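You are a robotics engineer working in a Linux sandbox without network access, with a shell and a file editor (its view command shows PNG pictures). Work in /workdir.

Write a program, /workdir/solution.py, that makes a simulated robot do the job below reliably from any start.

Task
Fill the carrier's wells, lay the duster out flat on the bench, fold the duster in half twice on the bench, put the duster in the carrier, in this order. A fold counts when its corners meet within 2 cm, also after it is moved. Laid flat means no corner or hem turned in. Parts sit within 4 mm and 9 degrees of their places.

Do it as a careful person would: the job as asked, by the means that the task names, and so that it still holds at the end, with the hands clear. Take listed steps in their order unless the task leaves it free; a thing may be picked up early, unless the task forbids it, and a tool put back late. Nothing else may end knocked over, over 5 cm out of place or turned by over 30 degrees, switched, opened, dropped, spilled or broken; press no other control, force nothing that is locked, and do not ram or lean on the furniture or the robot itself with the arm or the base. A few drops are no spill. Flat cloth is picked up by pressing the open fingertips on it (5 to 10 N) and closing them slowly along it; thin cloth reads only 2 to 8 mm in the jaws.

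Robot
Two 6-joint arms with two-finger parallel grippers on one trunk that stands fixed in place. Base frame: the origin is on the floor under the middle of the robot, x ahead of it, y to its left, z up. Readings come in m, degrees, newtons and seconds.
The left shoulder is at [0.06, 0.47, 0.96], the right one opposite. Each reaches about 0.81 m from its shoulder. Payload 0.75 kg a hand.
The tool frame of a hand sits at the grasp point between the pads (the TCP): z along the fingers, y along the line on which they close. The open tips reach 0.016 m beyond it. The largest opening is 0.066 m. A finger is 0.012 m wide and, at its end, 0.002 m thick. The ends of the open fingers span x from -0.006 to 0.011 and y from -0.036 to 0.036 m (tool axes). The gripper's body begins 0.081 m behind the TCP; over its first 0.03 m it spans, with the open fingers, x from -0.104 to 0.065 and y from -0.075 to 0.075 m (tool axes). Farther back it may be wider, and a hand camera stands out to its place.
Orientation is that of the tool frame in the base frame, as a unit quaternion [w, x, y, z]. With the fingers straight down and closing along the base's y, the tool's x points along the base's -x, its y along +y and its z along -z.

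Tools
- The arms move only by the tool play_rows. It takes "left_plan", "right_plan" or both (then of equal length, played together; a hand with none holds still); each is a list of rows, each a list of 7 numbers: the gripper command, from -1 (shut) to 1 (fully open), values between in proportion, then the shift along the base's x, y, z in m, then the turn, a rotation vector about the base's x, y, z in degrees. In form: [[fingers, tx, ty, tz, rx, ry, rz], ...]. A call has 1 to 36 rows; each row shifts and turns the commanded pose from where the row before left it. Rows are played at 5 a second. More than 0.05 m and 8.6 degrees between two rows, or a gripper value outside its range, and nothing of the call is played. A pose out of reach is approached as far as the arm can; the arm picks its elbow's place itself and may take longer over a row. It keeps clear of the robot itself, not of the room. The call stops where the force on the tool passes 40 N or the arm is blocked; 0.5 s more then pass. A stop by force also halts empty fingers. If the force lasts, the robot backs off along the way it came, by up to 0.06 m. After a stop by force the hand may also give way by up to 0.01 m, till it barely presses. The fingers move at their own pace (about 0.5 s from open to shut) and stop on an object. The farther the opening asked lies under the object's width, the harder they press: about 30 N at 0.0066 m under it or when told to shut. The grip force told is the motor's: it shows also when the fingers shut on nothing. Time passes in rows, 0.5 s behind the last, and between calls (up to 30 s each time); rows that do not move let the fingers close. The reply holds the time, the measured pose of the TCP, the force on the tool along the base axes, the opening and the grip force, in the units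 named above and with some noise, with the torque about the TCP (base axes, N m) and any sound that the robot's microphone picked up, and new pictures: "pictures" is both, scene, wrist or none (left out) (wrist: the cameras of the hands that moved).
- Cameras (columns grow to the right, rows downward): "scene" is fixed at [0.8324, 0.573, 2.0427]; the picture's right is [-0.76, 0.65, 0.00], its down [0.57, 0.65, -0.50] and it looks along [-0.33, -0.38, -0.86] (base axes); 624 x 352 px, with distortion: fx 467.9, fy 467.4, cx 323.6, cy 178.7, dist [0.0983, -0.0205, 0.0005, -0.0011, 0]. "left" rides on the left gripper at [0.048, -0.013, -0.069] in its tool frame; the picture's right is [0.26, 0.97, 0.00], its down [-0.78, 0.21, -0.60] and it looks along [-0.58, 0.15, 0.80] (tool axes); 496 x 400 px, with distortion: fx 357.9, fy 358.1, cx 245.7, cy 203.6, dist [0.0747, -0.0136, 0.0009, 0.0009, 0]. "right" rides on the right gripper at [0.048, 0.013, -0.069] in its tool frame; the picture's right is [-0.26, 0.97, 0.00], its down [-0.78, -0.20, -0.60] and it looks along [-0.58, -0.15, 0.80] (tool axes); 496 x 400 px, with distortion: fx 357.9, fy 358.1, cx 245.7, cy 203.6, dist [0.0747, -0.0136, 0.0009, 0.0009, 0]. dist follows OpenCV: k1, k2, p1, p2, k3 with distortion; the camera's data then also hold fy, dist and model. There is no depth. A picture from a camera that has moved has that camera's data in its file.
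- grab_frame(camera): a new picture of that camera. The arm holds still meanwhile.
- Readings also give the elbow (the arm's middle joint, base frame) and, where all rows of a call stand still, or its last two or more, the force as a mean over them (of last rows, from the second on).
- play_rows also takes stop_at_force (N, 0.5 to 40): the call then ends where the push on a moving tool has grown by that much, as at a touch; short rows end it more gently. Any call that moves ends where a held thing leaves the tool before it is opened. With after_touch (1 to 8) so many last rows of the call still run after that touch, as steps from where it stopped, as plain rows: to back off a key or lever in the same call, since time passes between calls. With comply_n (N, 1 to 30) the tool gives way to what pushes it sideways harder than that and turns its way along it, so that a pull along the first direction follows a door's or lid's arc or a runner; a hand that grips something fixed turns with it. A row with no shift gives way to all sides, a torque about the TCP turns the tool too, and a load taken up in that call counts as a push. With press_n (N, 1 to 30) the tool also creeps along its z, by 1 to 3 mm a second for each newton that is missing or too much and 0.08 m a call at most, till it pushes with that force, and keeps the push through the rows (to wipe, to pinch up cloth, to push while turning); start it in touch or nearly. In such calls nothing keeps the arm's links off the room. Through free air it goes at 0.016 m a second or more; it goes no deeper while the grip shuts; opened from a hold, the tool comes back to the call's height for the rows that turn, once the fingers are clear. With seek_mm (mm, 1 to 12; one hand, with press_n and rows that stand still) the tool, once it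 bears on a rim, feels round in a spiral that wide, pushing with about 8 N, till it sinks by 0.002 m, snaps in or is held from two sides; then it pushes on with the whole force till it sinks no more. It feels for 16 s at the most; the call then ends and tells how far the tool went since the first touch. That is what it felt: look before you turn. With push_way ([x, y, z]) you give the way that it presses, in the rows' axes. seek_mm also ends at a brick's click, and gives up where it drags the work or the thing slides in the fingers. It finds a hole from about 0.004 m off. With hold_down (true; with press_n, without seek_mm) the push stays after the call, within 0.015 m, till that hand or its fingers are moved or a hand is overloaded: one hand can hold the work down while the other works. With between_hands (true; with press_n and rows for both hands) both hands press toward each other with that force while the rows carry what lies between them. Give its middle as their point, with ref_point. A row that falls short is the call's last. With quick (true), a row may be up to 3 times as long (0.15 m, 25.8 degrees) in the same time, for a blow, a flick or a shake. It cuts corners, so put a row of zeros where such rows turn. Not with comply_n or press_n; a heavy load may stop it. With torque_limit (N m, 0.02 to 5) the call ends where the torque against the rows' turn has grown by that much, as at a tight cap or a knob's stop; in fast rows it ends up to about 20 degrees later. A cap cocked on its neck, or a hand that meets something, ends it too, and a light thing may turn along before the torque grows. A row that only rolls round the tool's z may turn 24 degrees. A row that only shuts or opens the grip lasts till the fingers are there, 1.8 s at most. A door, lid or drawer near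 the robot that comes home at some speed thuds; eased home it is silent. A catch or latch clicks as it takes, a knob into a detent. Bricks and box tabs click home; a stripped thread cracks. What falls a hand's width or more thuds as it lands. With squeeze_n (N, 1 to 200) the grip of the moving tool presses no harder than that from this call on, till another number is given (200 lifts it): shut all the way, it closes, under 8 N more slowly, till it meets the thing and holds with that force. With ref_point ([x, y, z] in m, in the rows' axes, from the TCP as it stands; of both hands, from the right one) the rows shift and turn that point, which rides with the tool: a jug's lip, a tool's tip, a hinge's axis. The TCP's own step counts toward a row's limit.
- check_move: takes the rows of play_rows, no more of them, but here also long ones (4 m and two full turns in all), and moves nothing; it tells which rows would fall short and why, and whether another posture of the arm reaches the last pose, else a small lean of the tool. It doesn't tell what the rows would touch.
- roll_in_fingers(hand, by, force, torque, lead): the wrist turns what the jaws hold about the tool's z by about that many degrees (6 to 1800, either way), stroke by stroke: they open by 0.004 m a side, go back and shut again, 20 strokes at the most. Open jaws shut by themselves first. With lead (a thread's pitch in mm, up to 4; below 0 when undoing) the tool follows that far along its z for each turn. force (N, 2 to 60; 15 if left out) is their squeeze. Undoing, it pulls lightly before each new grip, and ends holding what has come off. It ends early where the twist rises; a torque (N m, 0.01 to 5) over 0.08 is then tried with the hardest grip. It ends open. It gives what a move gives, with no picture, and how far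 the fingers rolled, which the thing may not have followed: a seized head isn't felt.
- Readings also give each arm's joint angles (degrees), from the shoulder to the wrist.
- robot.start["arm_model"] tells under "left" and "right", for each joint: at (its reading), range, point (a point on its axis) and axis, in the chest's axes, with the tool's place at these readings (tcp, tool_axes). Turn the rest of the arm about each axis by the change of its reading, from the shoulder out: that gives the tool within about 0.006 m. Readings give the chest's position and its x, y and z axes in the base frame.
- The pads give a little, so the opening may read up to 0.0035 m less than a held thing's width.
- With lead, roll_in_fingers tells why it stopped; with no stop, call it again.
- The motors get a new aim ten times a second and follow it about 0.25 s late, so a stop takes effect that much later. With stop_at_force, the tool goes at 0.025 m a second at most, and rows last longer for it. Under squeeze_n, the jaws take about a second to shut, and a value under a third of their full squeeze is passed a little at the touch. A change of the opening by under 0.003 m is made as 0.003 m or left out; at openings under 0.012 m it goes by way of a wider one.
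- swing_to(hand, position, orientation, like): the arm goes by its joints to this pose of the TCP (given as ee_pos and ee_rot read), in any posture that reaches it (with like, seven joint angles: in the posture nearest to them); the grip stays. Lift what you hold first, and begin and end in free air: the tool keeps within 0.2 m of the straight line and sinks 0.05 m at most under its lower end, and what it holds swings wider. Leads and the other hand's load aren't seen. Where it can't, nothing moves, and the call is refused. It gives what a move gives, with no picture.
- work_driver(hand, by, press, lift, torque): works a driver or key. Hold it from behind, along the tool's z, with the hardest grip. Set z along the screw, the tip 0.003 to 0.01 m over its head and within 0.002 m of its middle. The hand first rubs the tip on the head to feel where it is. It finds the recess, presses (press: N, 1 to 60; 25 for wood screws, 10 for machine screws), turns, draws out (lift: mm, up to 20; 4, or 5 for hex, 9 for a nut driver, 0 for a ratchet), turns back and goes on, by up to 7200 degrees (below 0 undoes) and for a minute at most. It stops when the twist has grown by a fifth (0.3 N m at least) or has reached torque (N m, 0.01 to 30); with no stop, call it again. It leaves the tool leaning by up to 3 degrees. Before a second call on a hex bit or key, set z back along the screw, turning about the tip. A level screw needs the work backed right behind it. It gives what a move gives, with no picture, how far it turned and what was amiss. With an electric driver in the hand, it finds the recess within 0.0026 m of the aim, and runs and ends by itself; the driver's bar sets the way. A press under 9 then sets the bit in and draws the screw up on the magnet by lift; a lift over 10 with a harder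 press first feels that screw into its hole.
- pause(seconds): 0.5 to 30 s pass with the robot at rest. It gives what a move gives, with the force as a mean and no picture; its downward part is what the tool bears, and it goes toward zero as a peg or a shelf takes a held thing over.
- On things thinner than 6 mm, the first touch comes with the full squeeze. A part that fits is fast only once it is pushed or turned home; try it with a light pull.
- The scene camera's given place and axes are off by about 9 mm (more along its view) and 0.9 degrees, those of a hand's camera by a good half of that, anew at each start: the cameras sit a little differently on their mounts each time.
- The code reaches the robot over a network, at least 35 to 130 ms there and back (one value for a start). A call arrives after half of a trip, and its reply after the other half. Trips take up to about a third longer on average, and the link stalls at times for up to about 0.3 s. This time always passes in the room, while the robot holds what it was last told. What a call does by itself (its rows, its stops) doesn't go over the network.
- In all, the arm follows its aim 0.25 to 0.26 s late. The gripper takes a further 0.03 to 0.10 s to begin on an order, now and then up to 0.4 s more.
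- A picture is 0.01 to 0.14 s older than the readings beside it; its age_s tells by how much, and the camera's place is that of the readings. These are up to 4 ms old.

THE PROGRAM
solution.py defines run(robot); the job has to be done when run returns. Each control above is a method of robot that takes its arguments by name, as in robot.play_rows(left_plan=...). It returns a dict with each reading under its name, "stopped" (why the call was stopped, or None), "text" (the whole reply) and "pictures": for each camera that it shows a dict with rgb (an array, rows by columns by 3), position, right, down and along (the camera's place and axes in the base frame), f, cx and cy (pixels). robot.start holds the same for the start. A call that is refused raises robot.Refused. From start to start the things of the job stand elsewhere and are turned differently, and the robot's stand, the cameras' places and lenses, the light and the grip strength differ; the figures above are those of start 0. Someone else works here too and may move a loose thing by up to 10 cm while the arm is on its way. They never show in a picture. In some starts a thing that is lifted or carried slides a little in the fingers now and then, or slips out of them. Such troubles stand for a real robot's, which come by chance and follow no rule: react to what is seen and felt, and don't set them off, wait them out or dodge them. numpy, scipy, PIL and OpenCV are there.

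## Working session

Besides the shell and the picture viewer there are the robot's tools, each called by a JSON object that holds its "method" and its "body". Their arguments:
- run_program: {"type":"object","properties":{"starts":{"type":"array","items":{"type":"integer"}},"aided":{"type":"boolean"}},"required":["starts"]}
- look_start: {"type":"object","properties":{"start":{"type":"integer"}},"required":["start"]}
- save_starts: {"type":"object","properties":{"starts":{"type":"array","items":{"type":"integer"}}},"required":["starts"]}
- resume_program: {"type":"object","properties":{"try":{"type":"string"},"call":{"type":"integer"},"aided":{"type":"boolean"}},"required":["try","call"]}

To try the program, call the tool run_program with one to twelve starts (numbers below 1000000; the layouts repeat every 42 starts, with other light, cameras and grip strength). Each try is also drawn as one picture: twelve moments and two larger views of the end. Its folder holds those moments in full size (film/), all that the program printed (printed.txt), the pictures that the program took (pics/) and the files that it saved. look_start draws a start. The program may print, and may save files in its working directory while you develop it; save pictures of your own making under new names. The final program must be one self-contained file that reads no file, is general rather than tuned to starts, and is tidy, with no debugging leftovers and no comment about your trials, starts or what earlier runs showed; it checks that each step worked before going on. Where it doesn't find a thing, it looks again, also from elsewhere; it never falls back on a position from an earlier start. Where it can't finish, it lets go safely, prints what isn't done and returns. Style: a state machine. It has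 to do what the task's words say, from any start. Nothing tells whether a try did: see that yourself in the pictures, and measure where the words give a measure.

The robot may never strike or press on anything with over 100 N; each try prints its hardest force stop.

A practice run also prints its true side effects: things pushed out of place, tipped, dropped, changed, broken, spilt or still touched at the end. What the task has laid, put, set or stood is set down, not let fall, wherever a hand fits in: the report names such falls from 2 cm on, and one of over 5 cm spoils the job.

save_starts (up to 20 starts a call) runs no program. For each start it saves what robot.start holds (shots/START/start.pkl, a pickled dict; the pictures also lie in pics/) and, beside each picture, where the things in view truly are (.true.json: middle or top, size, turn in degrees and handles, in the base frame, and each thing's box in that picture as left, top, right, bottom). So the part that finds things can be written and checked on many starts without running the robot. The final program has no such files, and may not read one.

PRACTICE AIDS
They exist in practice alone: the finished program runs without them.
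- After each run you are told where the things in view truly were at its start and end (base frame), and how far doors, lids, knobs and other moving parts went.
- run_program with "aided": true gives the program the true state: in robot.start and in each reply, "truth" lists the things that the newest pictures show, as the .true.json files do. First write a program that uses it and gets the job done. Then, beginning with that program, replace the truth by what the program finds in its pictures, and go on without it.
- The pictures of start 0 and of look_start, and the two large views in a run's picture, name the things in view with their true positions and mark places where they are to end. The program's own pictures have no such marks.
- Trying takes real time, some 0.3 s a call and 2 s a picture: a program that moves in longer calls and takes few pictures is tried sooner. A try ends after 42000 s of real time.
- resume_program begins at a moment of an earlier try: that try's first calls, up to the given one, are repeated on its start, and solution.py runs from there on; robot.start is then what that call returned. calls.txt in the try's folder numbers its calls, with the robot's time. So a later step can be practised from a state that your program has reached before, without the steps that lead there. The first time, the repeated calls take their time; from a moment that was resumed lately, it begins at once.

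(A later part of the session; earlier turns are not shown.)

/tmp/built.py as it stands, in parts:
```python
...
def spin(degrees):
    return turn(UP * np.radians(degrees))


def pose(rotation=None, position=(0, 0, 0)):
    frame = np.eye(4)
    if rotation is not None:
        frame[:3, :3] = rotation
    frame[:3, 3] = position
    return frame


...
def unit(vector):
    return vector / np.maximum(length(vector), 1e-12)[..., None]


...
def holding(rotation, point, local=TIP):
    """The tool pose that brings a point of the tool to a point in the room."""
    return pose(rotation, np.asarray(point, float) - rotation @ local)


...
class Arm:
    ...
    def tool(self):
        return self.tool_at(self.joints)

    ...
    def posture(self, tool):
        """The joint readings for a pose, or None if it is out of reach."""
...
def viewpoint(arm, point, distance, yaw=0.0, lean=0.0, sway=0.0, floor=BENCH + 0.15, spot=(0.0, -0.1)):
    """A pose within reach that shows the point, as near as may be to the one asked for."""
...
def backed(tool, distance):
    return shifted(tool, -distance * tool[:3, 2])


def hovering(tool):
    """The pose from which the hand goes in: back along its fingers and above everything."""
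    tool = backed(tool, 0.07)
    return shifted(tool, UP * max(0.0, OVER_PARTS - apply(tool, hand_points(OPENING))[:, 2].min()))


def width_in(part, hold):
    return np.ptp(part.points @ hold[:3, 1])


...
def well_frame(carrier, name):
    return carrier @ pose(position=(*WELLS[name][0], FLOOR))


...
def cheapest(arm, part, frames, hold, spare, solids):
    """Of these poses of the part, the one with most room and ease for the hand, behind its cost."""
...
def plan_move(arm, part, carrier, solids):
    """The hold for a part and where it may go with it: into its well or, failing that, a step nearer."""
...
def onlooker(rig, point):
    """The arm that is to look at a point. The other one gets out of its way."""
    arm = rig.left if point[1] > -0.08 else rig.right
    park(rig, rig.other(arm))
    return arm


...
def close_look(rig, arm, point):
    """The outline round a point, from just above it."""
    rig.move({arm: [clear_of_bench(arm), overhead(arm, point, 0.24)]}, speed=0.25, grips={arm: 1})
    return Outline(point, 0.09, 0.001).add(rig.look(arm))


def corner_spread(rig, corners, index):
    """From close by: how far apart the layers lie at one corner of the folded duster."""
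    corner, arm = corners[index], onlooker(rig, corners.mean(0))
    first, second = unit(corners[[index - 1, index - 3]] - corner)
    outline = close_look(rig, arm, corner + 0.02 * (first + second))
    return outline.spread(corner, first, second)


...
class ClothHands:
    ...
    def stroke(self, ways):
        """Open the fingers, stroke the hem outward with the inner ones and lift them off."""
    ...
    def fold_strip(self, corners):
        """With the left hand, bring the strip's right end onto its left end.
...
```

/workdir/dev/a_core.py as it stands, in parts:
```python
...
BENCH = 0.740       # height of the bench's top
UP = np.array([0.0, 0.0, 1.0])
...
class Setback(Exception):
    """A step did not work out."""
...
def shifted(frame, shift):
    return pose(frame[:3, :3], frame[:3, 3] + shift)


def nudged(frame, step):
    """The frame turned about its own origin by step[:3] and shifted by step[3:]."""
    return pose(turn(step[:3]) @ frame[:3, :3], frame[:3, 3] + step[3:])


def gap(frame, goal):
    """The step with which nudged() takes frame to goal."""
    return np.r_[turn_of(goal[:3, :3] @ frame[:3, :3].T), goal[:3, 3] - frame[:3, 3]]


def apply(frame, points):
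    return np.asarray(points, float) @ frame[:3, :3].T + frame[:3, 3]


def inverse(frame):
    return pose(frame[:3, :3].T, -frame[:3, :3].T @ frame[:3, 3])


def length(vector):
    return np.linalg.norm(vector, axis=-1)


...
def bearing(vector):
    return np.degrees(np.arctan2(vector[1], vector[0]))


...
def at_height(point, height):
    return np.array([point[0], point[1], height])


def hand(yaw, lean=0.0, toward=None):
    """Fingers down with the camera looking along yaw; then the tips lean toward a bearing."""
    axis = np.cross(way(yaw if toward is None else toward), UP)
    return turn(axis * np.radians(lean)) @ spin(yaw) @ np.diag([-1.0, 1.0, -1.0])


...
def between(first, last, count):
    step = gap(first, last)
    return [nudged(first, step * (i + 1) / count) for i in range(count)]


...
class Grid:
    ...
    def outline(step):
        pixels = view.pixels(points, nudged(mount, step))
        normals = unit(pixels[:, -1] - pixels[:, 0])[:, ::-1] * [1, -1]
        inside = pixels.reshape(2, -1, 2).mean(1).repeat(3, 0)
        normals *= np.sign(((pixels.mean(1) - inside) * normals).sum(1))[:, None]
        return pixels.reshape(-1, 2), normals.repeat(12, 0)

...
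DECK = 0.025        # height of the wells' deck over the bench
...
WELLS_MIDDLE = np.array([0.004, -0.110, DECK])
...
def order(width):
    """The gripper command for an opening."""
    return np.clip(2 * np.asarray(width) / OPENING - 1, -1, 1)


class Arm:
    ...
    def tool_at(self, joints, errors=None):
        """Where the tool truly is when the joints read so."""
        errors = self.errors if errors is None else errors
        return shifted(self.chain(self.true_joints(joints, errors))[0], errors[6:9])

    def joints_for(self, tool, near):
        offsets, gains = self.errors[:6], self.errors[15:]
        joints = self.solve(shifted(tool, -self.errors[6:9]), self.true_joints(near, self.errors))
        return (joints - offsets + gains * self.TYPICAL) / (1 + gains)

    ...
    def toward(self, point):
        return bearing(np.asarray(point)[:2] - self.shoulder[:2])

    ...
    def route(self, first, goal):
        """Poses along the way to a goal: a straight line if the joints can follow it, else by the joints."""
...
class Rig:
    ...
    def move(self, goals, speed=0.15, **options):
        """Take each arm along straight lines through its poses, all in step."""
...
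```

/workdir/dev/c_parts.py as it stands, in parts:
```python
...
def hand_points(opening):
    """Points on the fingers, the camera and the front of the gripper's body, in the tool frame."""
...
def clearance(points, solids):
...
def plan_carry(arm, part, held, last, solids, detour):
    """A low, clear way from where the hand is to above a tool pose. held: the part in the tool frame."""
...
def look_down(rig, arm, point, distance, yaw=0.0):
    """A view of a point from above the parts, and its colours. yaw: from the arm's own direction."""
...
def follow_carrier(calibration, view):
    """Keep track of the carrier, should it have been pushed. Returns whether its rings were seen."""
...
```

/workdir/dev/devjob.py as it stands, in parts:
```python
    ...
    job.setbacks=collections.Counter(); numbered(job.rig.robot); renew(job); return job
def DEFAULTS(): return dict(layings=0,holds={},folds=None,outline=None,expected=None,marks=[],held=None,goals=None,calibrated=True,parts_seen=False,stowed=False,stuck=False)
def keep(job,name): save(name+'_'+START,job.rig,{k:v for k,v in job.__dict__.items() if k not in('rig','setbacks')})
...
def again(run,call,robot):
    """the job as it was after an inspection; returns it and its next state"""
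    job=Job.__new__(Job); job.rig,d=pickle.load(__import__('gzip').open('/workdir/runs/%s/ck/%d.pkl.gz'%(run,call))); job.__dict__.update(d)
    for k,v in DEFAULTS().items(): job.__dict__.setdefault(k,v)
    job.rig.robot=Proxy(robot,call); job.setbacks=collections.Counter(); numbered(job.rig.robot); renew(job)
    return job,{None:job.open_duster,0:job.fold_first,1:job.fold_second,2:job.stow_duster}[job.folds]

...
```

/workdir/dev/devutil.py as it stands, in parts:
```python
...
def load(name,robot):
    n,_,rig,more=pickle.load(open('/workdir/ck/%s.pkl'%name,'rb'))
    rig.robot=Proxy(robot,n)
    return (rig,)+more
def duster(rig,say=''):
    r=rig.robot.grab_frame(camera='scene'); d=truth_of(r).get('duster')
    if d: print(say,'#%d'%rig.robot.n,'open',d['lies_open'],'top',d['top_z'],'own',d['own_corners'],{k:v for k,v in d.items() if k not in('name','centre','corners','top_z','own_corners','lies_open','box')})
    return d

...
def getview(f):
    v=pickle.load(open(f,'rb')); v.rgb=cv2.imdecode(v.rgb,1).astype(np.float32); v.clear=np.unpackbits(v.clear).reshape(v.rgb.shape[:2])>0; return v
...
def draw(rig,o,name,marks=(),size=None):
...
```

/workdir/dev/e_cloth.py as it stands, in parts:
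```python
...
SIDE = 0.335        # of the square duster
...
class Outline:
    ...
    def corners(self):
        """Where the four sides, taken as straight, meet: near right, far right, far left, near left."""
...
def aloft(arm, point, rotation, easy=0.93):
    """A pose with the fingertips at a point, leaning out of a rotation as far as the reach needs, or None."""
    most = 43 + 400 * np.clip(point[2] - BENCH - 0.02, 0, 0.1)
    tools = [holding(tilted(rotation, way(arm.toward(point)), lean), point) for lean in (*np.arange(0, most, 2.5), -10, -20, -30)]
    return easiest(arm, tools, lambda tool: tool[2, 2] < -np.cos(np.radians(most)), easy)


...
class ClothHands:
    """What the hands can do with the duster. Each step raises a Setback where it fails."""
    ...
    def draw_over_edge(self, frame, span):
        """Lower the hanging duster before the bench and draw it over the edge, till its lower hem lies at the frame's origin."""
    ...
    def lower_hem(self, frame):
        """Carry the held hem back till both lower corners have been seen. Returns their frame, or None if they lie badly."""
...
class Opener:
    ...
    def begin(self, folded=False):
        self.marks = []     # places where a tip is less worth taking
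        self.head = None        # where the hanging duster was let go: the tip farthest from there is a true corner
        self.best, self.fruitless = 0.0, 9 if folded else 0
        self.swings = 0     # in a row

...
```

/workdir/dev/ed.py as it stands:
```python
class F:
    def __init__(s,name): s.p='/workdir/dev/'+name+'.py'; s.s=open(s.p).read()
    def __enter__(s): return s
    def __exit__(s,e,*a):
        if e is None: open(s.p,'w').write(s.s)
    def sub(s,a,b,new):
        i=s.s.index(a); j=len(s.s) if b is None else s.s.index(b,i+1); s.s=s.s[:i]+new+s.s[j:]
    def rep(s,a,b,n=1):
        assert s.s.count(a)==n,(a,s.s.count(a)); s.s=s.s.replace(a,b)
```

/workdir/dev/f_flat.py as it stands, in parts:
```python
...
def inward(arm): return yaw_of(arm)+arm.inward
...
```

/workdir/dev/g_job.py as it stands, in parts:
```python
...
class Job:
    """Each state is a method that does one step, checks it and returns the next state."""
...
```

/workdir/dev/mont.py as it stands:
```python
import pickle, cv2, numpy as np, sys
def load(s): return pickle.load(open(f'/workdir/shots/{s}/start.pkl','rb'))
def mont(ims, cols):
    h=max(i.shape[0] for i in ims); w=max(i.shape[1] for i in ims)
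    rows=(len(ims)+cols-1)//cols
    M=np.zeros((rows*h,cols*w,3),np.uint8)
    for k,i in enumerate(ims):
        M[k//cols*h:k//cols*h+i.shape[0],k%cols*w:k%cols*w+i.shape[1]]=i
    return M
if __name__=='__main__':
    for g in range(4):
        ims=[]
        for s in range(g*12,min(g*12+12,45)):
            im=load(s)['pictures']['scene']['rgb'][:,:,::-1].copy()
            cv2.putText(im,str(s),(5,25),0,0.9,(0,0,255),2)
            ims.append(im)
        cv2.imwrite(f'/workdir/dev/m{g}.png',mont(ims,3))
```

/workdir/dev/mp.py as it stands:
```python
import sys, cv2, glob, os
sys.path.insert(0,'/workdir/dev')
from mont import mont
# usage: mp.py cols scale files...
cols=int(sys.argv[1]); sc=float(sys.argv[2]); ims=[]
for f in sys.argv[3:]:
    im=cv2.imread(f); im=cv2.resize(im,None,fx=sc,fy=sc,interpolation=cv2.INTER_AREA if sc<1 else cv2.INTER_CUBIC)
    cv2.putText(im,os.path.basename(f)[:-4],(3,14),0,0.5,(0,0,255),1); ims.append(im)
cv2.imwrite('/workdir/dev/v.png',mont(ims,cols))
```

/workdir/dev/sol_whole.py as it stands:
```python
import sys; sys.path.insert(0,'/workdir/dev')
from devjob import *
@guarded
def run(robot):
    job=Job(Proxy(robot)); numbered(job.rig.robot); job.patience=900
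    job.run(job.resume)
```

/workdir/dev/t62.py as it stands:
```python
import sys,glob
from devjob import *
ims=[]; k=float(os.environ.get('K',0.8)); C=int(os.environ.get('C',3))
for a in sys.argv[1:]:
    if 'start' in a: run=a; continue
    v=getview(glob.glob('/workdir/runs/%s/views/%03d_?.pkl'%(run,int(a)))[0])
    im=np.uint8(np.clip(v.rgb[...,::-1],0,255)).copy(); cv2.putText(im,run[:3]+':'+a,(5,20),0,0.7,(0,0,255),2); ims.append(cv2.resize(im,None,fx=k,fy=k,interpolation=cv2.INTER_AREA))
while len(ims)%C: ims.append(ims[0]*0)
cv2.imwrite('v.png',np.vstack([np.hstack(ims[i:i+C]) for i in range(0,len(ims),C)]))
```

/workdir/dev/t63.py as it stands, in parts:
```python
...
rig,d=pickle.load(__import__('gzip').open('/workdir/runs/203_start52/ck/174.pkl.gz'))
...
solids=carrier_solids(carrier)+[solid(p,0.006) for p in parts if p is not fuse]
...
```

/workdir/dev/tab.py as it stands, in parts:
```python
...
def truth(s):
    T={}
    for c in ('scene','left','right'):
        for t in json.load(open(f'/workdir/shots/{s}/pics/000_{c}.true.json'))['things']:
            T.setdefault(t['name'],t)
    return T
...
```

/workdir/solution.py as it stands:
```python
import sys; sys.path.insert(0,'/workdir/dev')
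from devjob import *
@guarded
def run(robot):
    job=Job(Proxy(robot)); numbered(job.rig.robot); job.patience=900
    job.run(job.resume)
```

```bash
cd /workdir/dev; cp c_parts.py old/c_parts_203.py; cp a_core.py old/a_core_203.py
cat > /tmp/e.py <<'E'
from ed import F
with F('a_core') as f:
    f.sub("        straight = (all(map(self.allows","        if last is None or straight",'''        smooth = abs(np.diff(joints, axis=0)).max() < 0.5
        if last is None and not smooth:
            raise Setback("a place is out of reach")
        straight = smooth and all(map(self.allows, joints[2:])) and max(map(self.stretch, line)) < 0.985
''')
    f.rep('"""Poses along the way to a goal: a straight','"""Joint readings along the way to a goal: a straight',1)
with F('c_parts') as f:
    f.sub("def plan_carry(","# ---------------------------------------------------------------- handling",'''def plan_carry(arm, part, held, last, solids, detour):
    """A low, clear way from where the hand is to above a tool pose, or None. held: the part in the tool frame."""
    points, middle = np.vstack([hand_points(arm.width), apply(held, part.points)]), between(arm.tool, last, 2)[0]
    best = 0.25, None
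    for height, share, righting in itertools.product(np.arange(0.048, 0.14, 0.012), (0.0, 0.4, 0.8), (0.0, 0.5)):
        cost = height + 0.01 * (share + righting)
        bend = nudged(middle, np.r_[righting * np.cross(UP, middle[:3, 2]), share * at_height(detour - middle[:3, 3], 0)])
        tools = [shifted(tool, UP * (BENCH + height - apply(tool, points)[:, 2].min())) for tool in (arm.tool, bend, last)]
        if cost < best[0] and all(map(arm.reaches, tools[1:])):
            first = arm.route(arm.joints_for(tools[0], arm.joints), tools[1])
            swept = np.vstack([apply(arm.tool_at(joints), points) for joints in (*first[1:], *arm.route(first[-1], tools[2])[1:-2])])
            cost += 10 * max(0.0, 0.012 - clearance(swept, solids))
            if cost < best[0]:
                best = cost, tools
    return best[1]


''')
    f.rep('''    body = [(x, y, -0.081) for x in np.linspace(-0.104, 0.065, 12) for y in np.linspace(-0.075, 0.075, 11)
            if abs(x) < 0.05 or abs(y) < 0.035]''','''    body = [(x, y, z) for x in np.linspace(-0.104, 0.065, 12) for y in np.linspace(-0.075, 0.075, 11)
            for z in (-0.081, -0.111) if abs(x) < 0.05 or abs(y) < 0.035]''',1)
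    f.rep('''    for attempt in range(4):
        over = shifted(goal @ inverse(held), UP * (DECK + 0.001))
        rig.move({arm: [shifted(over, UP * 0.005), over]}, speed=0.04)
''','''    for attempt in range(3):
        over = shifted(goal @ inverse(held), UP * (DECK + 0.001))
        if rig.move({arm: [shifted(over, UP * 0.005), over]}, speed=0.04) or length(gap(arm.tool, over)[3:]) > 0.012:
            break
''',1)
with F('e_cloth') as f:
    f.rep('''    def lower_hem(self, frame):''','''    def lower_hem(self, frame, askew):''',1)
    f.rep('''                return found if abs(length(left - right) - SIDE + 0.005) < 0.015 and apply(inverse(frame), left)[1] < SIDE + 0.035 else None
''','''                square = abs(length(left - right) - SIDE + 0.005) < 0.015 and abs(bearing(left - right) - bearing(frame[:3, 1])) < askew
                return found if square and apply(inverse(frame), left)[1] < SIDE + 0.035 else None
''',1)
    f.rep('''        for _ in range(3):
            self.draw_over_edge(frame, self.whole_hem)
            found = self.lower_hem(frame)''','''        for askew in (4, 5, 7, 9):
            self.draw_over_edge(frame, self.whole_hem)
            found = self.lower_hem(frame, askew)''',1)
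    f.rep('''    # -------- putting the folded duster away
''','''    def brush_out(self, corners):
        """Pass the fingertips just over the folded duster to its far left corner, to turn back a flap that fell inward."""
        arm, across = self.left, corners[2] - corners[0]
        tools = [aloft(arm, corners[0] + share * across + UP * height, hand(bearing(across), 25))
                 for share, height in ((0.3, 0.09), (0.3, 0.04), (0.3, 0.011), (0.55, 0.012), (0.75, 0.016), (1.0, 0.03))]
        if any(tool is None for tool in tools):
            raise Setback("a place on the duster is out of reach")
        self.rig.move({arm: tools[:2]}, grips={arm: order(0.02)})
        self.rig.move({arm: tools[2:]}, speed=0.06)

    # -------- putting the folded duster away
''',1)
with F('g_job') as f:
    f.rep('''        self.hands = ClothHands(self.rig)
''','''        self.brushings = 0      # that are left for the last second fold
        self.hands = ClothHands(self.rig)
''',1)
    f.rep('''    def find_parts(self):''','''    def look_at_wells(self, spot, distance, yaw=0.0):
        view, maps = look_down(self.rig, self.rig.right, spot, distance, yaw - 0.7 * self.rig.right.toward(spot))
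        follow_carrier(self.calibration, view)
        return view, maps

    def find_parts(self):''',1)
    f.rep('''            raise Setback(f"the {part.name} is not found")
''','''            raise Setback(f"the {part.name} is not found")
        if part.handled:
            self.look_at_wells(apply(self.carrier, WELLS_MIDDLE), 0.3)
''',1)
    f.rep('''            if goal is not None:
                way_ = plan_carry(arm, part, self.held, goal @ inverse(self.held), self.solids(part, 0.012), aside)
''','''            way_ = None if goal is None else plan_carry(arm, part, self.held, goal @ inverse(self.held), self.solids(part, 0.012), aside)
            if way_ is not None:
''',1)
    f.rep('''            view, maps = look_down(self.rig, self.rig.right, spot, 0.26, yaw - 0.7 * self.rig.right.toward(spot))
            follow_carrier(self.calibration, view)
''','''            view, maps = self.look_at_wells(spot, 0.26, yaw)
''',1)
    f.rep('''        arm, spot, missed = self.rig.right, apply(self.carrier, WELLS_MIDDLE), self.parts
        for yaw in (0, 30, -30):
            view, maps = look_down(self.rig, arm, spot, 0.28, yaw - 0.7 * arm.toward(spot))
            follow_carrier(self.calibration, view)
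''','''        missed = self.parts
        for yaw in (0, 30, -30):
            view, maps = self.look_at_wells(apply(self.carrier, WELLS_MIDDLE), 0.28, yaw)
''',1)
    f.rep('''        if self.folds is not None:
            self.opener.begin(folded''','''        if folds is None and self.brushings and self.outline.area < 0.3 * SIDE ** 2:
            return self.brush_duster
        self.brushings = 0
        if self.folds is not None:
            self.opener.begin(folded''',1)
    f.rep('''            self.expected = (self.expected + corners[2:].mean(0)) / 2
        return self.resume
''','''            self.expected, self.brushings = (self.expected + corners[2:].mean(0)) / 2, 2
        return self.resume

    def brush_duster(self):
        self.brushings -= 1
        self.hands.brush_out(self.outline.corners())
        return self.resume
''',1)
E
PYTHONPATH=. python3 /tmp/e.py; sed -i 's/def DEFAULTS(): return dict(layings=0,/def DEFAULTS(): return dict(brushings=0,layings=0,/' devjob.py; sed -n '/    def route/,/    def aiming/p' a_core.py; time python3 t63.py; grep -n "frame" g_job.py | grep -n "solids\|well_frame" | cut -c1-160
```

```text
    def route(self, first, goal):
        """Joint readings along the way to a goal: a straight line if the joints can follow it, else by the joints."""
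        last = self.posture(goal)
        line, joints = between(self.tool_at(first), goal, 12), [first]
        for tool in line:
            joints.append(self.joints_for(tool, joints[-1]))
        smooth = abs(np.diff(joints, axis=0)).max() < 0.5
        if last is None and not smooth:
            raise Setback("a place is out of reach")
        straight = smooth and all(map(self.allows, joints[2:])) and max(map(self.stretch, line)) < 0.985
        if last is None or straight and abs(joints[-1] - last).max() < 0.01:
            return np.array(joints)
        return np.linspace(first, last, 13)

    def aiming(self, rotation, point, distance, spot=(0.0, -0.1)):
[ 43.9868  54.4373  65.3111 -53.6728  33.7125  79.9956] [  28.8604   29.3267  115.9599   81.7279   43.7742 -125.6126] [[-175. -104.    2. -175. -105. -175.]
 [ 175.   70.  178.  175.  126.  175.]]
leg True [ 44.  52.  63. -50.  35.  72.] maxstep 0.36034623279376343
leg True [ 39.  35.  87.   9.  34. -16.] maxstep 8.878953037347042
leg True [  30.   26.  115.   76.   43. -122.] maxstep 11.239752844762275
leg True [  30.   30.  115.   80.   42. -127.] maxstep 0.4041223367700191
[ 0.593 -0.073  0.831] [ 0.73  0.09 -0.68] now (55, 'carrie') part (43, 'carrie') box (63, 'carrie') cyl (102, 'carrie')
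[ 0.584 -0.075  0.836] [ 0.7   0.12 -0.7 ] now (63, 'carrie') part (48, 'carrie') box (71, 'carrie') cyl (110, 'carrie')
[ 0.557 -0.083  0.837] [ 0.61  0.21 -0.76] now (55, 'carrie') part (42, 'carrie') box (63, 'screen') cyl (101, 'screen')
[ 0.529 -0.091  0.838] [ 0.5   0.28 -0.82] now (47, 'carrie') part (24, 'carrie') box (45, 'screen') cyl (91, 'screen')
[ 0.502 -0.099  0.84 ] [ 0.37  0.32 -0.87] now (48, 'carrie') part (15, 'carrie') box (43, 'screen') cyl (81, 'screen')
[ 0.475 -0.107  0.84 ] [ 0.27  0.38 -0.88] now (48, 'screen') part (16, 'carrie') box (34, 'screen') cyl (73, 'screen')
[ 0.448 -0.115  0.839] [ 0.22  0.51 -0.83] now (36, 'screen') part (22, 'carrie') box (23, 'screen') cyl (60, 'screen')
[ 0.421 -0.123  0.838] [ 0.14  0.62 -0.78] now (29, 'screen') part (47, 'carrie') box (17, 'screen') cyl (50, 'screen')
[ 0.394 -0.131  0.837] [ 0.04  0.7  -0.71] now (24, 'screen') part (48, 'carrie') box (7, 'screen') cyl (43, 'screen')
[ 0.376 -0.137  0.834] [-0.04  0.75 -0.67] now (19, 'screen') part (46, 'carrie') box (6, 'screen') cyl (40, 'screen')
[ 0.376 -0.137  0.829] [-0.04  0.75 -0.67] now (14, 'screen') part (41, 'carrie') box (3, 'screen') cyl (36, 'screen')
[ 0.376 -0.137  0.824] [-0.04  0.75 -0.67] now (9, 'screen') part (35, 'carrie') box (-3, 'screen') cyl (36, 'screen')
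[ 0.376 -0.137  0.818] [-0.04  0.75 -0.67] now (5, 'screen') part (30, 'carrie') box (-5, 'screen') cyl (32, 'screen')
7:136:        well, part.handled = well_frame(self.carrier, part.name), True
12:162:                    return self.check_part if length(gap(goal, well_frame(self.carrier, part.name))[3:]) < 0.005 else self.resume
13:170:            if seated(part, view, maps, well_frame(self.carrier, part.name)):
14:256:            missed = [part for part in missed if not seated(part, view, maps, well_frame(self.carrier, part.name))]
real	0m0.472s
user	0m0.626s
sys	0m0.052s
```

```bash
cd /workdir/dev; cat > /tmp/e.py <<'E'
from ed import F
with F('g_job') as f:
    f.rep('''        follow_carrier(self.calibration, view)
        return view, maps''','''        follow_carrier(self.calibration, view)
        for part in set(self.parts) - set(self.waiting):
            part.frame = well_frame(self.carrier, part.name)
        return view, maps''',1)
E
PYTHONPATH=. python3 /tmp/e.py; ls ../shots | wc -l; ls ../shots/8 ../shots/8/pics; grep -l "plan_move" t*.py; python3 -c "
import json;d=json.load(open('../shots/8/pics/000_scene.true.json'));print(str(d)[:700])"
```

```text
46
../shots/8:
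pics
start.pkl

../shots/8/pics:
000_left.json
000_left.png
000_left.true.json
000_right.json
000_right.png
000_right.true.json
000_scene.json
000_scene.png
000_scene.true.json
t36.py
{'time_s': 0.0, 'things': [{'name': 'screen spray', 'centre': [0.598, -0.262, 0.796], 'size': [0.035, 0.035, 0.105], 'yaw': -87.0, 'tilt': 0, 'foot_top_z': [0.744, 0.849], 'box': [215, 113, 231, 140]}, {'name': 'contact cleaner', 'centre': [0.59, -0.132, 0.791], 'size': [0.041, 0.041, 0.095], 'yaw': -87.0, 'tilt': 0, 'foot_top_z': [0.744, 0.839], 'box': [226, 139, 245, 167]}, {'name': 'dusting brush', 'centre': [0.583, -0.008, 0.784], 'size': [0.029, 0.029, 0.08], 'yaw': -87.0, 'tilt': 0, 'foot_top_z': [0.744, 0.824], 'box': [243, 172, 257, 194]}, {'name': 'heat paste', 'centre': [0.602, -0.327, 0.767], 'size': [0.048, 0.048, 0.046], 'yaw': -87.0, 'tilt': 0, 'foot_top_z': [0.744, 0.79], 'box
```

```bash
cd /workdir/dev; cat > t66.py <<'E'
from devjob import *
import json,glob,types,time
def swept(arm,tools,points,solids):
    j=arm.joints; least=1; jump=0
    for g in tools:
        r=arm.route(j,g); j=r[-1]; jump=max(jump,np.degrees(abs(np.diff(r,axis=0)).max())); 
        least=min(least,clearance(np.vstack([apply(arm.tool_at(q),points) for q in r[1:]]),solids))
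    arm.joints=j; return least,jump
for s in map(int,sys.argv[1:]):
    st=pickle.load(open('/workdir/shots/%d/start.pkl'%s,'rb')); T={}
    for f in glob.glob('/workdir/shots/%d/pics/*.true.json'%s): T.update({t['name']:t for t in json.load(open(f))['things']})
    if 'carrier' not in T: print(s,'no carrier'); continue
    job=Job(types.SimpleNamespace(start=st)); arm=job.rig.right; c=T['carrier']
    C=holding(spin(c['yaw']+90),np.array(c['top']),COMPARTMENT); job.calibration.place=np.array([*C[:2,3],np.radians(c['yaw']+90)])
    if any(p.name not in T for p in job.parts): print(s,'unseen'); continue
    for p in job.parts: p.frame=pose(spin(T[p.name]['yaw']+90),(T[p.name]['centre'][0]+0.006,T[p.name]['centre'][1],0.744)); p.fallen=False
    out=[]; t0=time.time()
    while job.waiting:
        p=job.waiting[0]; hold,goals=plan_move(arm,p,C,job.solids(p,0.003))
        if hold is None: out.append(p.name[:4]+':NOHOLD'); job.waiting.pop(0); continue
        look=viewpoint(arm,p.middle,0.21,-0.5*arm.toward(p.middle),12,floor=OVER_PARTS+0.02,spot=(0,-0.18)); arm.joints=arm.posture(look); tool=p.frame@hold
        a,ja=swept(arm,[hovering(tool),backed(tool,0.04)],hand_points(OPENING),job.solids(p))
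        arm.joints=arm.joints_for(shifted(tool,UP*0.02),arm.posture(tool)); arm.width=width_in(p,hold); held=inverse(hold)
        _,goal=cheapest(arm,p,goals,hold,SPARE/2,job.solids(p)); w=plan_carry(arm,p,held,goal@hold,job.solids(p,0.012),apply(C,COMPARTMENT))
        if w is None: out.append(p.name[:4]+':NOWAY'); job.waiting.pop(0); continue
        pts=np.vstack([hand_points(arm.width),apply(held,p.points)]); swept(arm,w[:1],pts,[]); b,jb=swept(arm,w[1:],pts,job.solids(p))
        arm.joints=arm.posture(goal@hold); p.frame=goal
        spot=0.6*p.middle+0.4*apply(C,WELLS_MIDDLE); look=viewpoint(arm,spot,0.26,-0.7*arm.toward(spot),12,floor=OVER_PARTS+0.02,spot=(0,-0.18)); t=arm.tool
        swept(arm,[backed(t,0.05)],pts,[]); d,jd=swept(arm,[hovering(t),look],hand_points(arm.width+0.01),job.solids(p))
        done=length(gap(goal,well_frame(C,p.name))[3:])<0.005
        if min(a,b,d)<0.008 or max(ja,jb,jd)>14 or not done: out.append('%s%s l%.0f[%.0f %.0f %.0f|%.0f]'%(p.name[:4],'' if done else '*',np.degrees(np.arccos(-tool[2,2])),a*1e3,b*1e3,d*1e3,max(ja,jb,jd)))
        if done or len(out)>12: job.waiting.pop(0)
    print(s,*out,'%.0fs'%(time.time()-t0))
E
(python3 t66.py $(seq 0 20) > /tmp/a.txt 2>&1 &  python3 t66.py $(seq 21 41) > /tmp/b.txt 2>&1; wait); cat /tmp/a.txt /tmp/b.txt | cut -c1-200
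```

```text
0 fuse* l48[39 16 54|8] 5s
1 4s
2 fuse* l16[63 16 60|4] 4s
3 5s
4 4s
5 4s
6 5s
7 fuse* l24[59 16 53|4] 5s
8 fuse* l48[42 16 54|7] 5s
9 4s
10 4s
11 4s
12 fuse l32[50 16 33|15] 4s
13 5s
14 fuse* l24[57 16 59|4] 5s
15 4s
16 fuse l32[47 16 33|16] 4s
17 5s
18 fuse* l24[58 16 53|5] 5s
19 4s
20 dust l48[21 23 32|17] fuse* l40[45 16 60|6] 5s
21 fuse l48[32 18 33|20] 4s
22 5s
23 dust l40[24 20 32|14] fuse l48[35 18 33|19] 4s
24 fuse* l32[54 16 61|4] 5s
25 fuse* l16[61 16 62|4] 4s
26 5s
27 5s
28 fuse* l32[54 16 37|10] 5s
29 fuse* l24[59 16 59|4] 5s
30 fuse* l24[52 16 59|4] 5s
31 fuse l48[38 18 33|20] 4s
32 fuse* l48[42 16 54|8] 5s
33 6s
34 5s
35 fuse l40[43 21 33|18] 4s
36 fuse* l16[56 16 62|4] 5s
37 5s
38 4s
39 fuse l40[43 17 33|18] 4s
40 5s
41 5s
```

```bash
cd /workdir/dev; cat > sol_f2.py <<'E'
import sys; sys.path.insert(0,'/workdir/dev')
from devjob import *
@guarded
def run(robot):
    job,st=again('203_start52',343,robot); job.patience=job.rig.reply['time']+220
    job.open_duster=job.stow_duster=lambda: None
    job.run(job.fold_second)
E
cp sol_f2.py ../solution.py
```

```text
(no output)
```

{"method": "resume_program", "body": {"try": "203_start52", "call": 343, "aided": true}}

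```text
start 52: the program ran to its end; ended at 611 s after 28 calls; force stops 0; side effects: none; picture: runs/204_start52/film.png
truly, at the start (base frame, m): screen spray middle [0.515, -0.437, 0.796], turned -96.0 degrees; contact cleaner middle [0.527, -0.307, 0.791], turned -96.0 degrees; dusting brush middle [0.539, -0.183, 0.784], turned -96.0 degrees; heat paste middle [0.508, -0.501, 0.767], turned -96.0 degrees; solder dispenser middle [0.521, -0.372, 0.775], turned -96.0 degrees; fuse pack middle [0.534, -0.242, 0.77], turned -96.0 degrees; duster middle [0.482, 0.115, 0.761], its own corners [[0.457, 0.124, 0.741], [0.397, 0.061, 0.761], [0.605, 0.077, 0.741], [0.529, 0.217, 0.742]], 24% lying open; bench top [0.534, -0.263, 0.74], turned -96.0 degrees; carrier top [0.346, -0.259, 0.744], turned -96.0 degrees; house-call carrier middle [0.34, -0.324, 0.757], turned -96.0 degrees; long steel tray middle [0.524, -0.342, 0.746], turned -96.0 degrees
truly, at the end (base frame, m): screen spray middle [0.404, -0.41, 0.796], turned -42.0 degrees; contact cleaner middle [0.397, -0.473, 0.791], turned -110.0 degrees; dusting brush middle [0.335, -0.403, 0.784], turned -130.0 degrees; heat paste middle [0.329, -0.465, 0.767], turned 149.0 degrees; solder dispenser middle [0.265, -0.396, 0.775], turned -82.0 degrees; fuse pack middle [0.26, -0.459, 0.77], turned -96.0 degrees; duster middle [0.416, 0.258, 0.745], its own corners [[0.344, 0.331, 0.743], [0.352, 0.349, 0.75], [0.349, 0.342, 0.751], [0.344, 0.334, 0.741]], 27% lying open; bench top [0.534, -0.263, 0.74], turned -96.0 degrees; carrier top [0.346, -0.259, 0.744], turned -96.0 degrees; blue lead middle [0.474, 0.531, 0.743]; blue plug middle [0.605, 0.519, 0.746], turned -96.0 degrees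; house-call carrier middle [0.34, -0.324, 0.757], turned -96.0 degrees; blue plug middle [0.344, 0.545, 0.746], turned -96.0 degrees; folded blue t-shirt middle [0.375, -0.734, 0.769], turned -94.0 degrees; white lead middle [0.479, 0.585, 0.743]; white plug middle [0.613, 0.574, 0.746], turned -96.0 degrees
371 CRASH File "solution.py", line 7, in run | job.run(job.fold_second) | File "/workdir/dev/g_job.py", line 35, in run | except (Setback, self.rig.robot.Refused) as setback: | AttributeError: 'NoneType' object has no attribute 'Refused'
```

```bash
cd /workdir/dev; cat > h.sh <<'E'
cd /workdir; D=$(ls -dtr runs/*_start* | tail -$1); for d in $D; do grep -hE "TRUE|DRAGGED|BEHIND|SPREAD|SHAPE|STATE|PINCH|CRASH|: " $d/log.txt | grep -v "Not done" | sed -E 's/^([0-9]+) +BEHIND/B#\1/; s/^[0-9]+ +//; s/PINCH.* w /w /; s/ +/ /g; s/(DRAGGED \[[^]]*\]).*/\1/; s/SHAPE area [0-9.]+//; s/ at \[.*//; s/\.( |\])/\1/g; s/TRUE.*\) /T/' | tr '\n' ' '; echo; done; python3 dev/mp.py ${3:-5} ${2:-0.5} $(for d in $D; do ls $d/top*_[12N]*.png; done)
E
chmod +x h.sh; ./h.sh 1
```

```text
w 2.9  B#357 0 64 DRAGGED [ -1 -14]  sides [170 173 168 178] corners [ -5 -2 -3 -12] strays [-2 -3 -7 -6] [2 5 3 3] SPREAD 3 15 SPREAD 2 4 T[21 8 14 4 14 19] z [ 3 10 11 1] 
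```

View /workdir/dev/v.png

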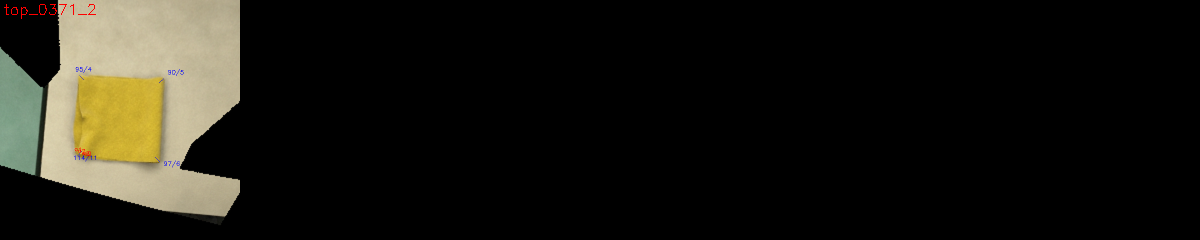

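```bash
cd /workdir; python3 - <<'E'
import glob,os
for r in ('203_start50','203_start52','204_start52'):
    T={int(l.split()[0]):float(l.split()[1]) for l in open('runs/%s/calls.txt'%r) if l[0].isdigit()}
    F=sorted((int(os.path.basename(f)[:3]),os.path.getmtime(f)) for f in glob.glob('runs/%s/views/*'%r))
    last=F[0]; o=[]
    for f in F[1:]:
        if f[0] in T and last[0] in T and T[f[0]]-T[last[0]]>(45 if r!='203_start50' else 200): o.append('%d-%d:%.1f'%(T[last[0]],T[f[0]],(f[1]-last[1])/(T[f[0]]-T[last[0]]))); last=f
    print(r,(F[-1][1]-F[0][1])/60,*o)
E
cd dev; python3 mp.py 4 1 ../runs/204_start52/near_*spread.png ../runs/204_start52/near_*watch.png; grep -E "EDGE|carried" ../runs/204_start52/log.txt | sed -E 's/ +/ /g' | cut -c1-150
```

```text
203_start50 49.70546386241913 13-213:2.2 213-436:3.4 436-678:3.3 678-920:3.2
203_start52 51.80533640384674 13-60:1.8 60-107:2.0 107-153:2.5 153-200:2.2 200-246:2.0 246-292:3.0 292-357:5.3 357-411:4.3 411-458:3.8 458-506:2.6 506-552:2.9 552-605:3.2 605-657:4.2 657-703:5.2 703-765:4.0 765-820:3.4 820-871:3.4 871-917:4.0
204_start52 2.9216870069503784 565-610:3.9
345 EDGE 0.0023 -0.0020
347 EDGE 0.0015 0.0000
356 carried l t=585 tip [0.391 0.063 0.79 ] lean 1 str 0.88 F [ 5.4 -6.5 -2.2] w 2.9 miss [-3. -5. 2.] 
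358 carried l t=588 tip [0.415 0.106 0.845] lean 32 str 0.70 F [ 4.3 -4.1 -2.4] w 2.7 miss [-1. 3. -2.] 
360 carried l t=591 tip [0.41 0.259 0.785] lean 26 str 0.62 F [-2.3 1.6 1.3] w 2.7 miss [ 5. 1. -2.] 
361 carried l t=593 tip [0.402 0.308 0.762] lean 26 str 0.60 F [ 4. -1.6 -3.4] w 2.7 miss [-2. 2. -2.] 
```

View /workdir/dev/v.png

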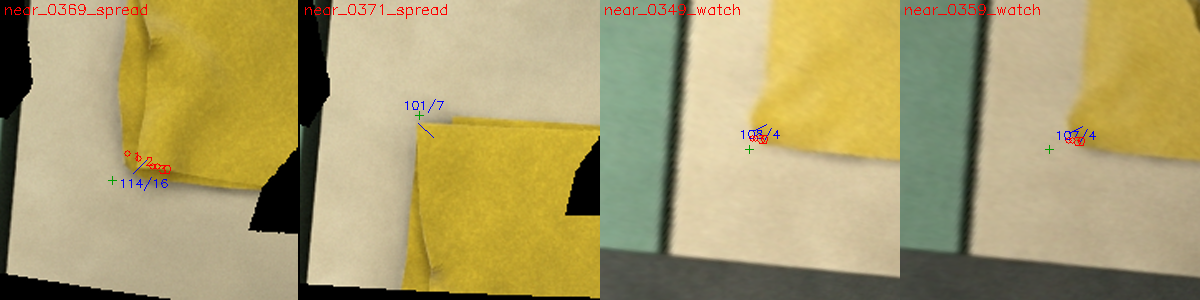

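```bash
cd /workdir; python3 - <<'E'
import glob,os,time,collections
G=collections.defaultdict(list)
for d in glob.glob('runs/*_start*'):
    F=sorted(os.path.getmtime(f) for f in glob.glob(d+'/views/*'))
    if F: G[int(os.path.basename(d).split('_')[0])].append((F[0],F[-1],d.split('start')[1]))
for n in sorted(G):
    if len(G[n])>1 and n>30: print(n,*['%s %s-%s'%(s,time.strftime('%H:%M',time.gmtime(a)),time.strftime('%H:%M',time.gmtime(b))) for a,b,s in sorted(G[n])])
E
grep -hE "STACK|TRUE" runs/19[5-9]_start45/log.txt runs/20[0-2]_start45/log.txt | sed -E 's/ +/ /g' | cut -c1-150 | tail -12; sed -n '/^def stack/,$p' dev/devutil.py | cut -c1-250
```

```text
64 6 23:05-23:15 0 23:05-23:13
65 13 23:23-23:29 0 23:23-23:29 34 23:24-23:29 32 23:24-23:31
139 21 08:31-09:04 3 08:31-08:56
166 46 17:14-17:59 45 17:14-18:03
203 50 22:24-23:14 52 22:24-23:16
306 STACK end max 67 xy 67 [350 358 1] rel [-1 2 2] [ 55 -35 2] [21 2 3]
306 STACK end max 38 xy 38 [345 377 1] rel [-1 1 2] [31 21 8] [21 29 1]
306 STACK end max 67 xy 67 [351 360 1] rel [-1 2 1] [ 36 -54 2] [-5 -8 2]
306 STACK end max 64 xy 64 [350 358 1] rel [-1 2 2] [ 43 -45 2] [ 19 -12 4]
306 STACK end max 17 xy 10 [349 361 1] rel [0 2 2] [ 3 -8 12] [ 2 -4 16]
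306 STACK end max 13 xy 4 [347 359 1] rel [-1 2 1] [-4 0 12] [-1 -1 10]
304 STACK end max 15 xy 10 [349 359 1] rel [-2 1 2] [ 0 -5 14] [ 8 -2 9]
309 TRUE open 0.26 top 0.766 pairs(01 12 23 30 02 13) [14. 10. 12. 3. 13. 15.] z [ 3. 15. 10. 1.]
304 STACK end max 15 xy 9 [349 360 1] rel [-1 1 2] [ 2 -8 12] [ 6 -5 11]
309 TRUE open 0.25 top 0.763 pairs(01 12 23 30 02 13) [14. 5. 13. 2. 13. 15.] z [ 3. 13. 12. 1.]
def stack(rig,say):
    d=truth_of(rig.robot.grab_frame(camera='scene')).get('duster')
    if d:
        c=np.array(d['own_corners']); low=np.argsort(c[:,2])
        print('STACK',say,'max %.0f'%(length(c[:,None]-c).max()*1e3),'xy %.0f'%(length((c[:,None]-c)[...,:2]).max()*1e3),((c[3]-UP*BENCH)*1e3).round().astype(int),'rel',*((c[:3]-c[3])*1e3).round().astype(int))
builtins.stack=stack

def snap(rig,arm,name): cv2.imwrite('g%04d%s.png'%(rig.robot.n,name),np.uint8(np.clip(rig.look(arm).rgb[...,::-1],0,255)))
builtins.snap=snap
```

```bash
cd /workdir/dev; cat > t67.py <<'E'
from devjob import *
import glob
for r in sys.argv[1:]:
    print(r)
    for f in sorted(glob.glob('/workdir/runs/%s/views/*'%r))[1:6]:
        v=getview(f); d=v.truth.get('duster')
        if d: print(' ',f[-9:-4],*((np.array(d['own_corners'])-UP*BENCH)*1e3).round().astype(int), *(np.array(d['corners'])[:,:2]*1e3).round().astype(int))
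E
python3 t67.py 204_start52 202_start45; K=0.6 C=4 python3 t62.py 204_start52 345 357 359 369 202_start45 284 296 298 309
```

```text
204_start52
  347_l [348 345   4] [325  19   5] [318  13   4] [348 347   1] [477  -3] [511 333] [348 347] [318  13]
  349_r [348 345   4] [325  19   5] [318  13   4] [348 347   1] [477  -3] [511 333] [348 347] [318  13]
  357_l [346 331   4] [352  50  78] [340  42  70] [346 335   1] [441   7] [510 320] [346 335] [340  38]
  359_r [346 331   4] [379  97 135] [364  93 125] [346 334   1] [478  65] [509 320] [346 334] [358  80]
  367_l [344 331   3] [352 349  10] [349 342  11] [344 334   1] [498 170] [503 341] [352 349] [331 183]
202_start45
  286_l [354 375   3] [321  54   1] [321  38   5] [354 375   1] [513 361] [354 375] [321  38] [471  25]
  288_r [354 375   3] [321  54   1] [321  38   5] [354 375   1] [513 361] [354 375] [321  38] [471  25]
  296_l [350 362   3] [336  85  62] [341  95  71] [350 360   1] [462  52] [513 349] [350 362] [324  91]
  298_r [350 361   3] [368 158 101] [370 155 115] [350 360   1] [484  99] [513 349] [350 361] [337 125]
  307_l [348 361   3] [351 352  13] [355 355  12] [349 360   1] [502 186] [515 350] [348 361] [338 197]
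```

View /workdir/dev/v.png

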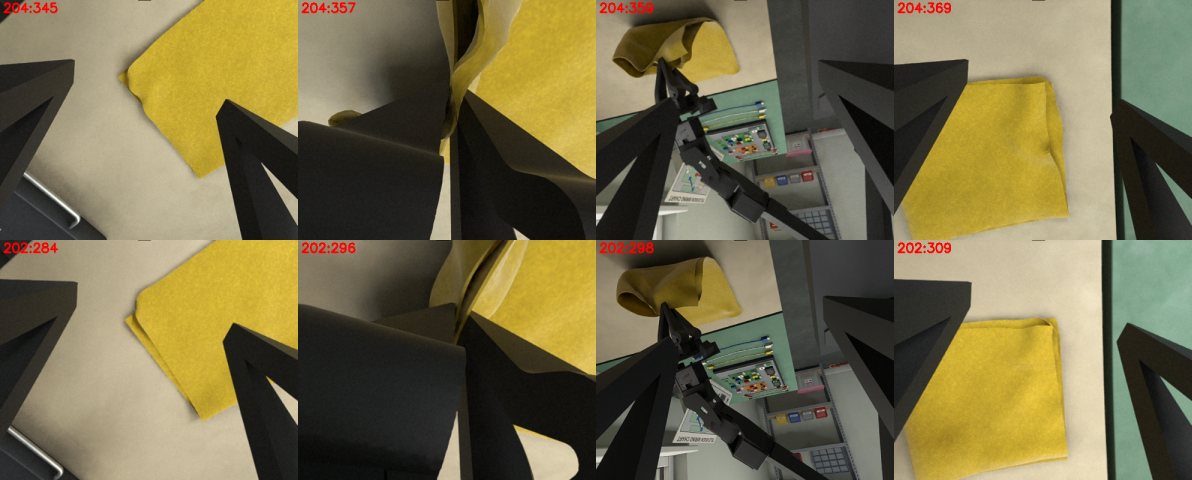

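```bash
cd /workdir/dev; cat > /tmp/e.py <<'E'
from ed import F
with F('e_cloth') as f:
    f.rep("(-0.031, 0.014, 0.023, -25, 0), (-0.019, 0, 0.02, -25, 0)]","(-0.034, 0.014, 0.023, -25, 0), (-0.023, 0, 0.02, -25, 0)]",1)
    f.rep("cloth.sum() > 0.4 * len(cloth) + 2","cloth.sum() > 0.2 * len(cloth) + 2",1)
    f.rep('''raise Setback("the fingers did not get both layers")''','''raise Setback("a layer of the duster stayed behind")''',1)
    f.rep('''    def spread(self, corner, first, second):
        """How far apart the corners of the layers are seen to lie, where sides of these directions meet."""''','''    def spread(self, corner, first, second, buried):
        """How far apart the corners of the layers lie, where sides of these directions meet. buried: those seen before."""''',1)
    f.rep('''        return length(points[:, None] - points).max()''','''        points = np.vstack([points, *(point for point in buried if length(point - corner) < 0.06)])
        print('   POINTS', *(points[:, :2] * 1e3).round().astype(int))  # DEV
        return length(points[:, None] - points).max()''',1)
    f.sub("def corner_spread(","def find_duster",'''def corner_spread(rig, corners, index, buried):
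    """From close by: how far apart the layers lie at one corner of the folded duster."""
    corner, arm = corners[index], onlooker(rig, corners.mean(0))
    first, second = unit(corners[[index - 1, index - 3]] - corner)
    outline = close_look(rig, arm, corner + 0.02 * (first + second))
    spread = outline.spread(corner, first, second, buried)
    draw(rig, outline, 'spread', [corner, *buried]); print('   SPREAD %d %.0f' % (index, 1e3 * spread))  # DEV
    return spread


''')
    f.rep('''        """With the left hand, bring the strip's right end onto its left end.
''','''        """With the left hand, bring the strip's right end onto its left end. Returns the corners that this covers.
''',1)
    f.rep('''        self.stroke({arm: along})
        self.holds.clear()
''','''        self.stroke({arm: along})
        self.holds.clear()
        return [left - 0.061 * ahead - 0.001 * along, corners[2] + dragged]
''',1)
with F('g_job') as f:
    f.rep("2: ((3, 0.0175), (2, 0.022))}","2: ((3, 0.017), (2, 0.022))}",1)
    f.rep("outline.corners(), index) > most","outline.corners(), index, self.buried) > most",1)
    f.rep('''        self.brushings = 0      # that are left for the last second fold
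''','''        self.buried, self.brushings = [], 0     # just after the second fold: the corners under it, and the mendings left
''',1)
    f.rep('''        self.brushings = 0
        if self.folds is not None''','''        self.buried, self.brushings = [], 0
        if self.folds is not None''',1)
    f.rep('''            self.hands.fold_strip(corners)
            self.expected, self.brushings = (self.expected + corners[2:].mean(0)) / 2, 2
''','''            self.buried, self.brushings = self.hands.fold_strip(corners), 2
            self.expected = (self.expected + corners[2:].mean(0)) / 2
''',1)
E
PYTHONPATH=. python3 /tmp/e.py; sed -i 's/def DEFAULTS(): return dict(brushings=0,/def DEFAULTS(): return dict(buried=[],brushings=0,/' devjob.py; python3 build.py /tmp/built.py; sed -i 's/patience=900/patience=850/' sol_whole.py; cp sol_whole.py ../solution.py; free -m; df -h /workdir | tail -1
```

```text
2418 lines
unbound set()
unused [] []
               total        used        free      shared  buff/cache   available
Mem:            3984         415        3444          13         365        3569
Swap:              0           0           0
/dev/vda        252G  7.0G   75G   9% /
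```

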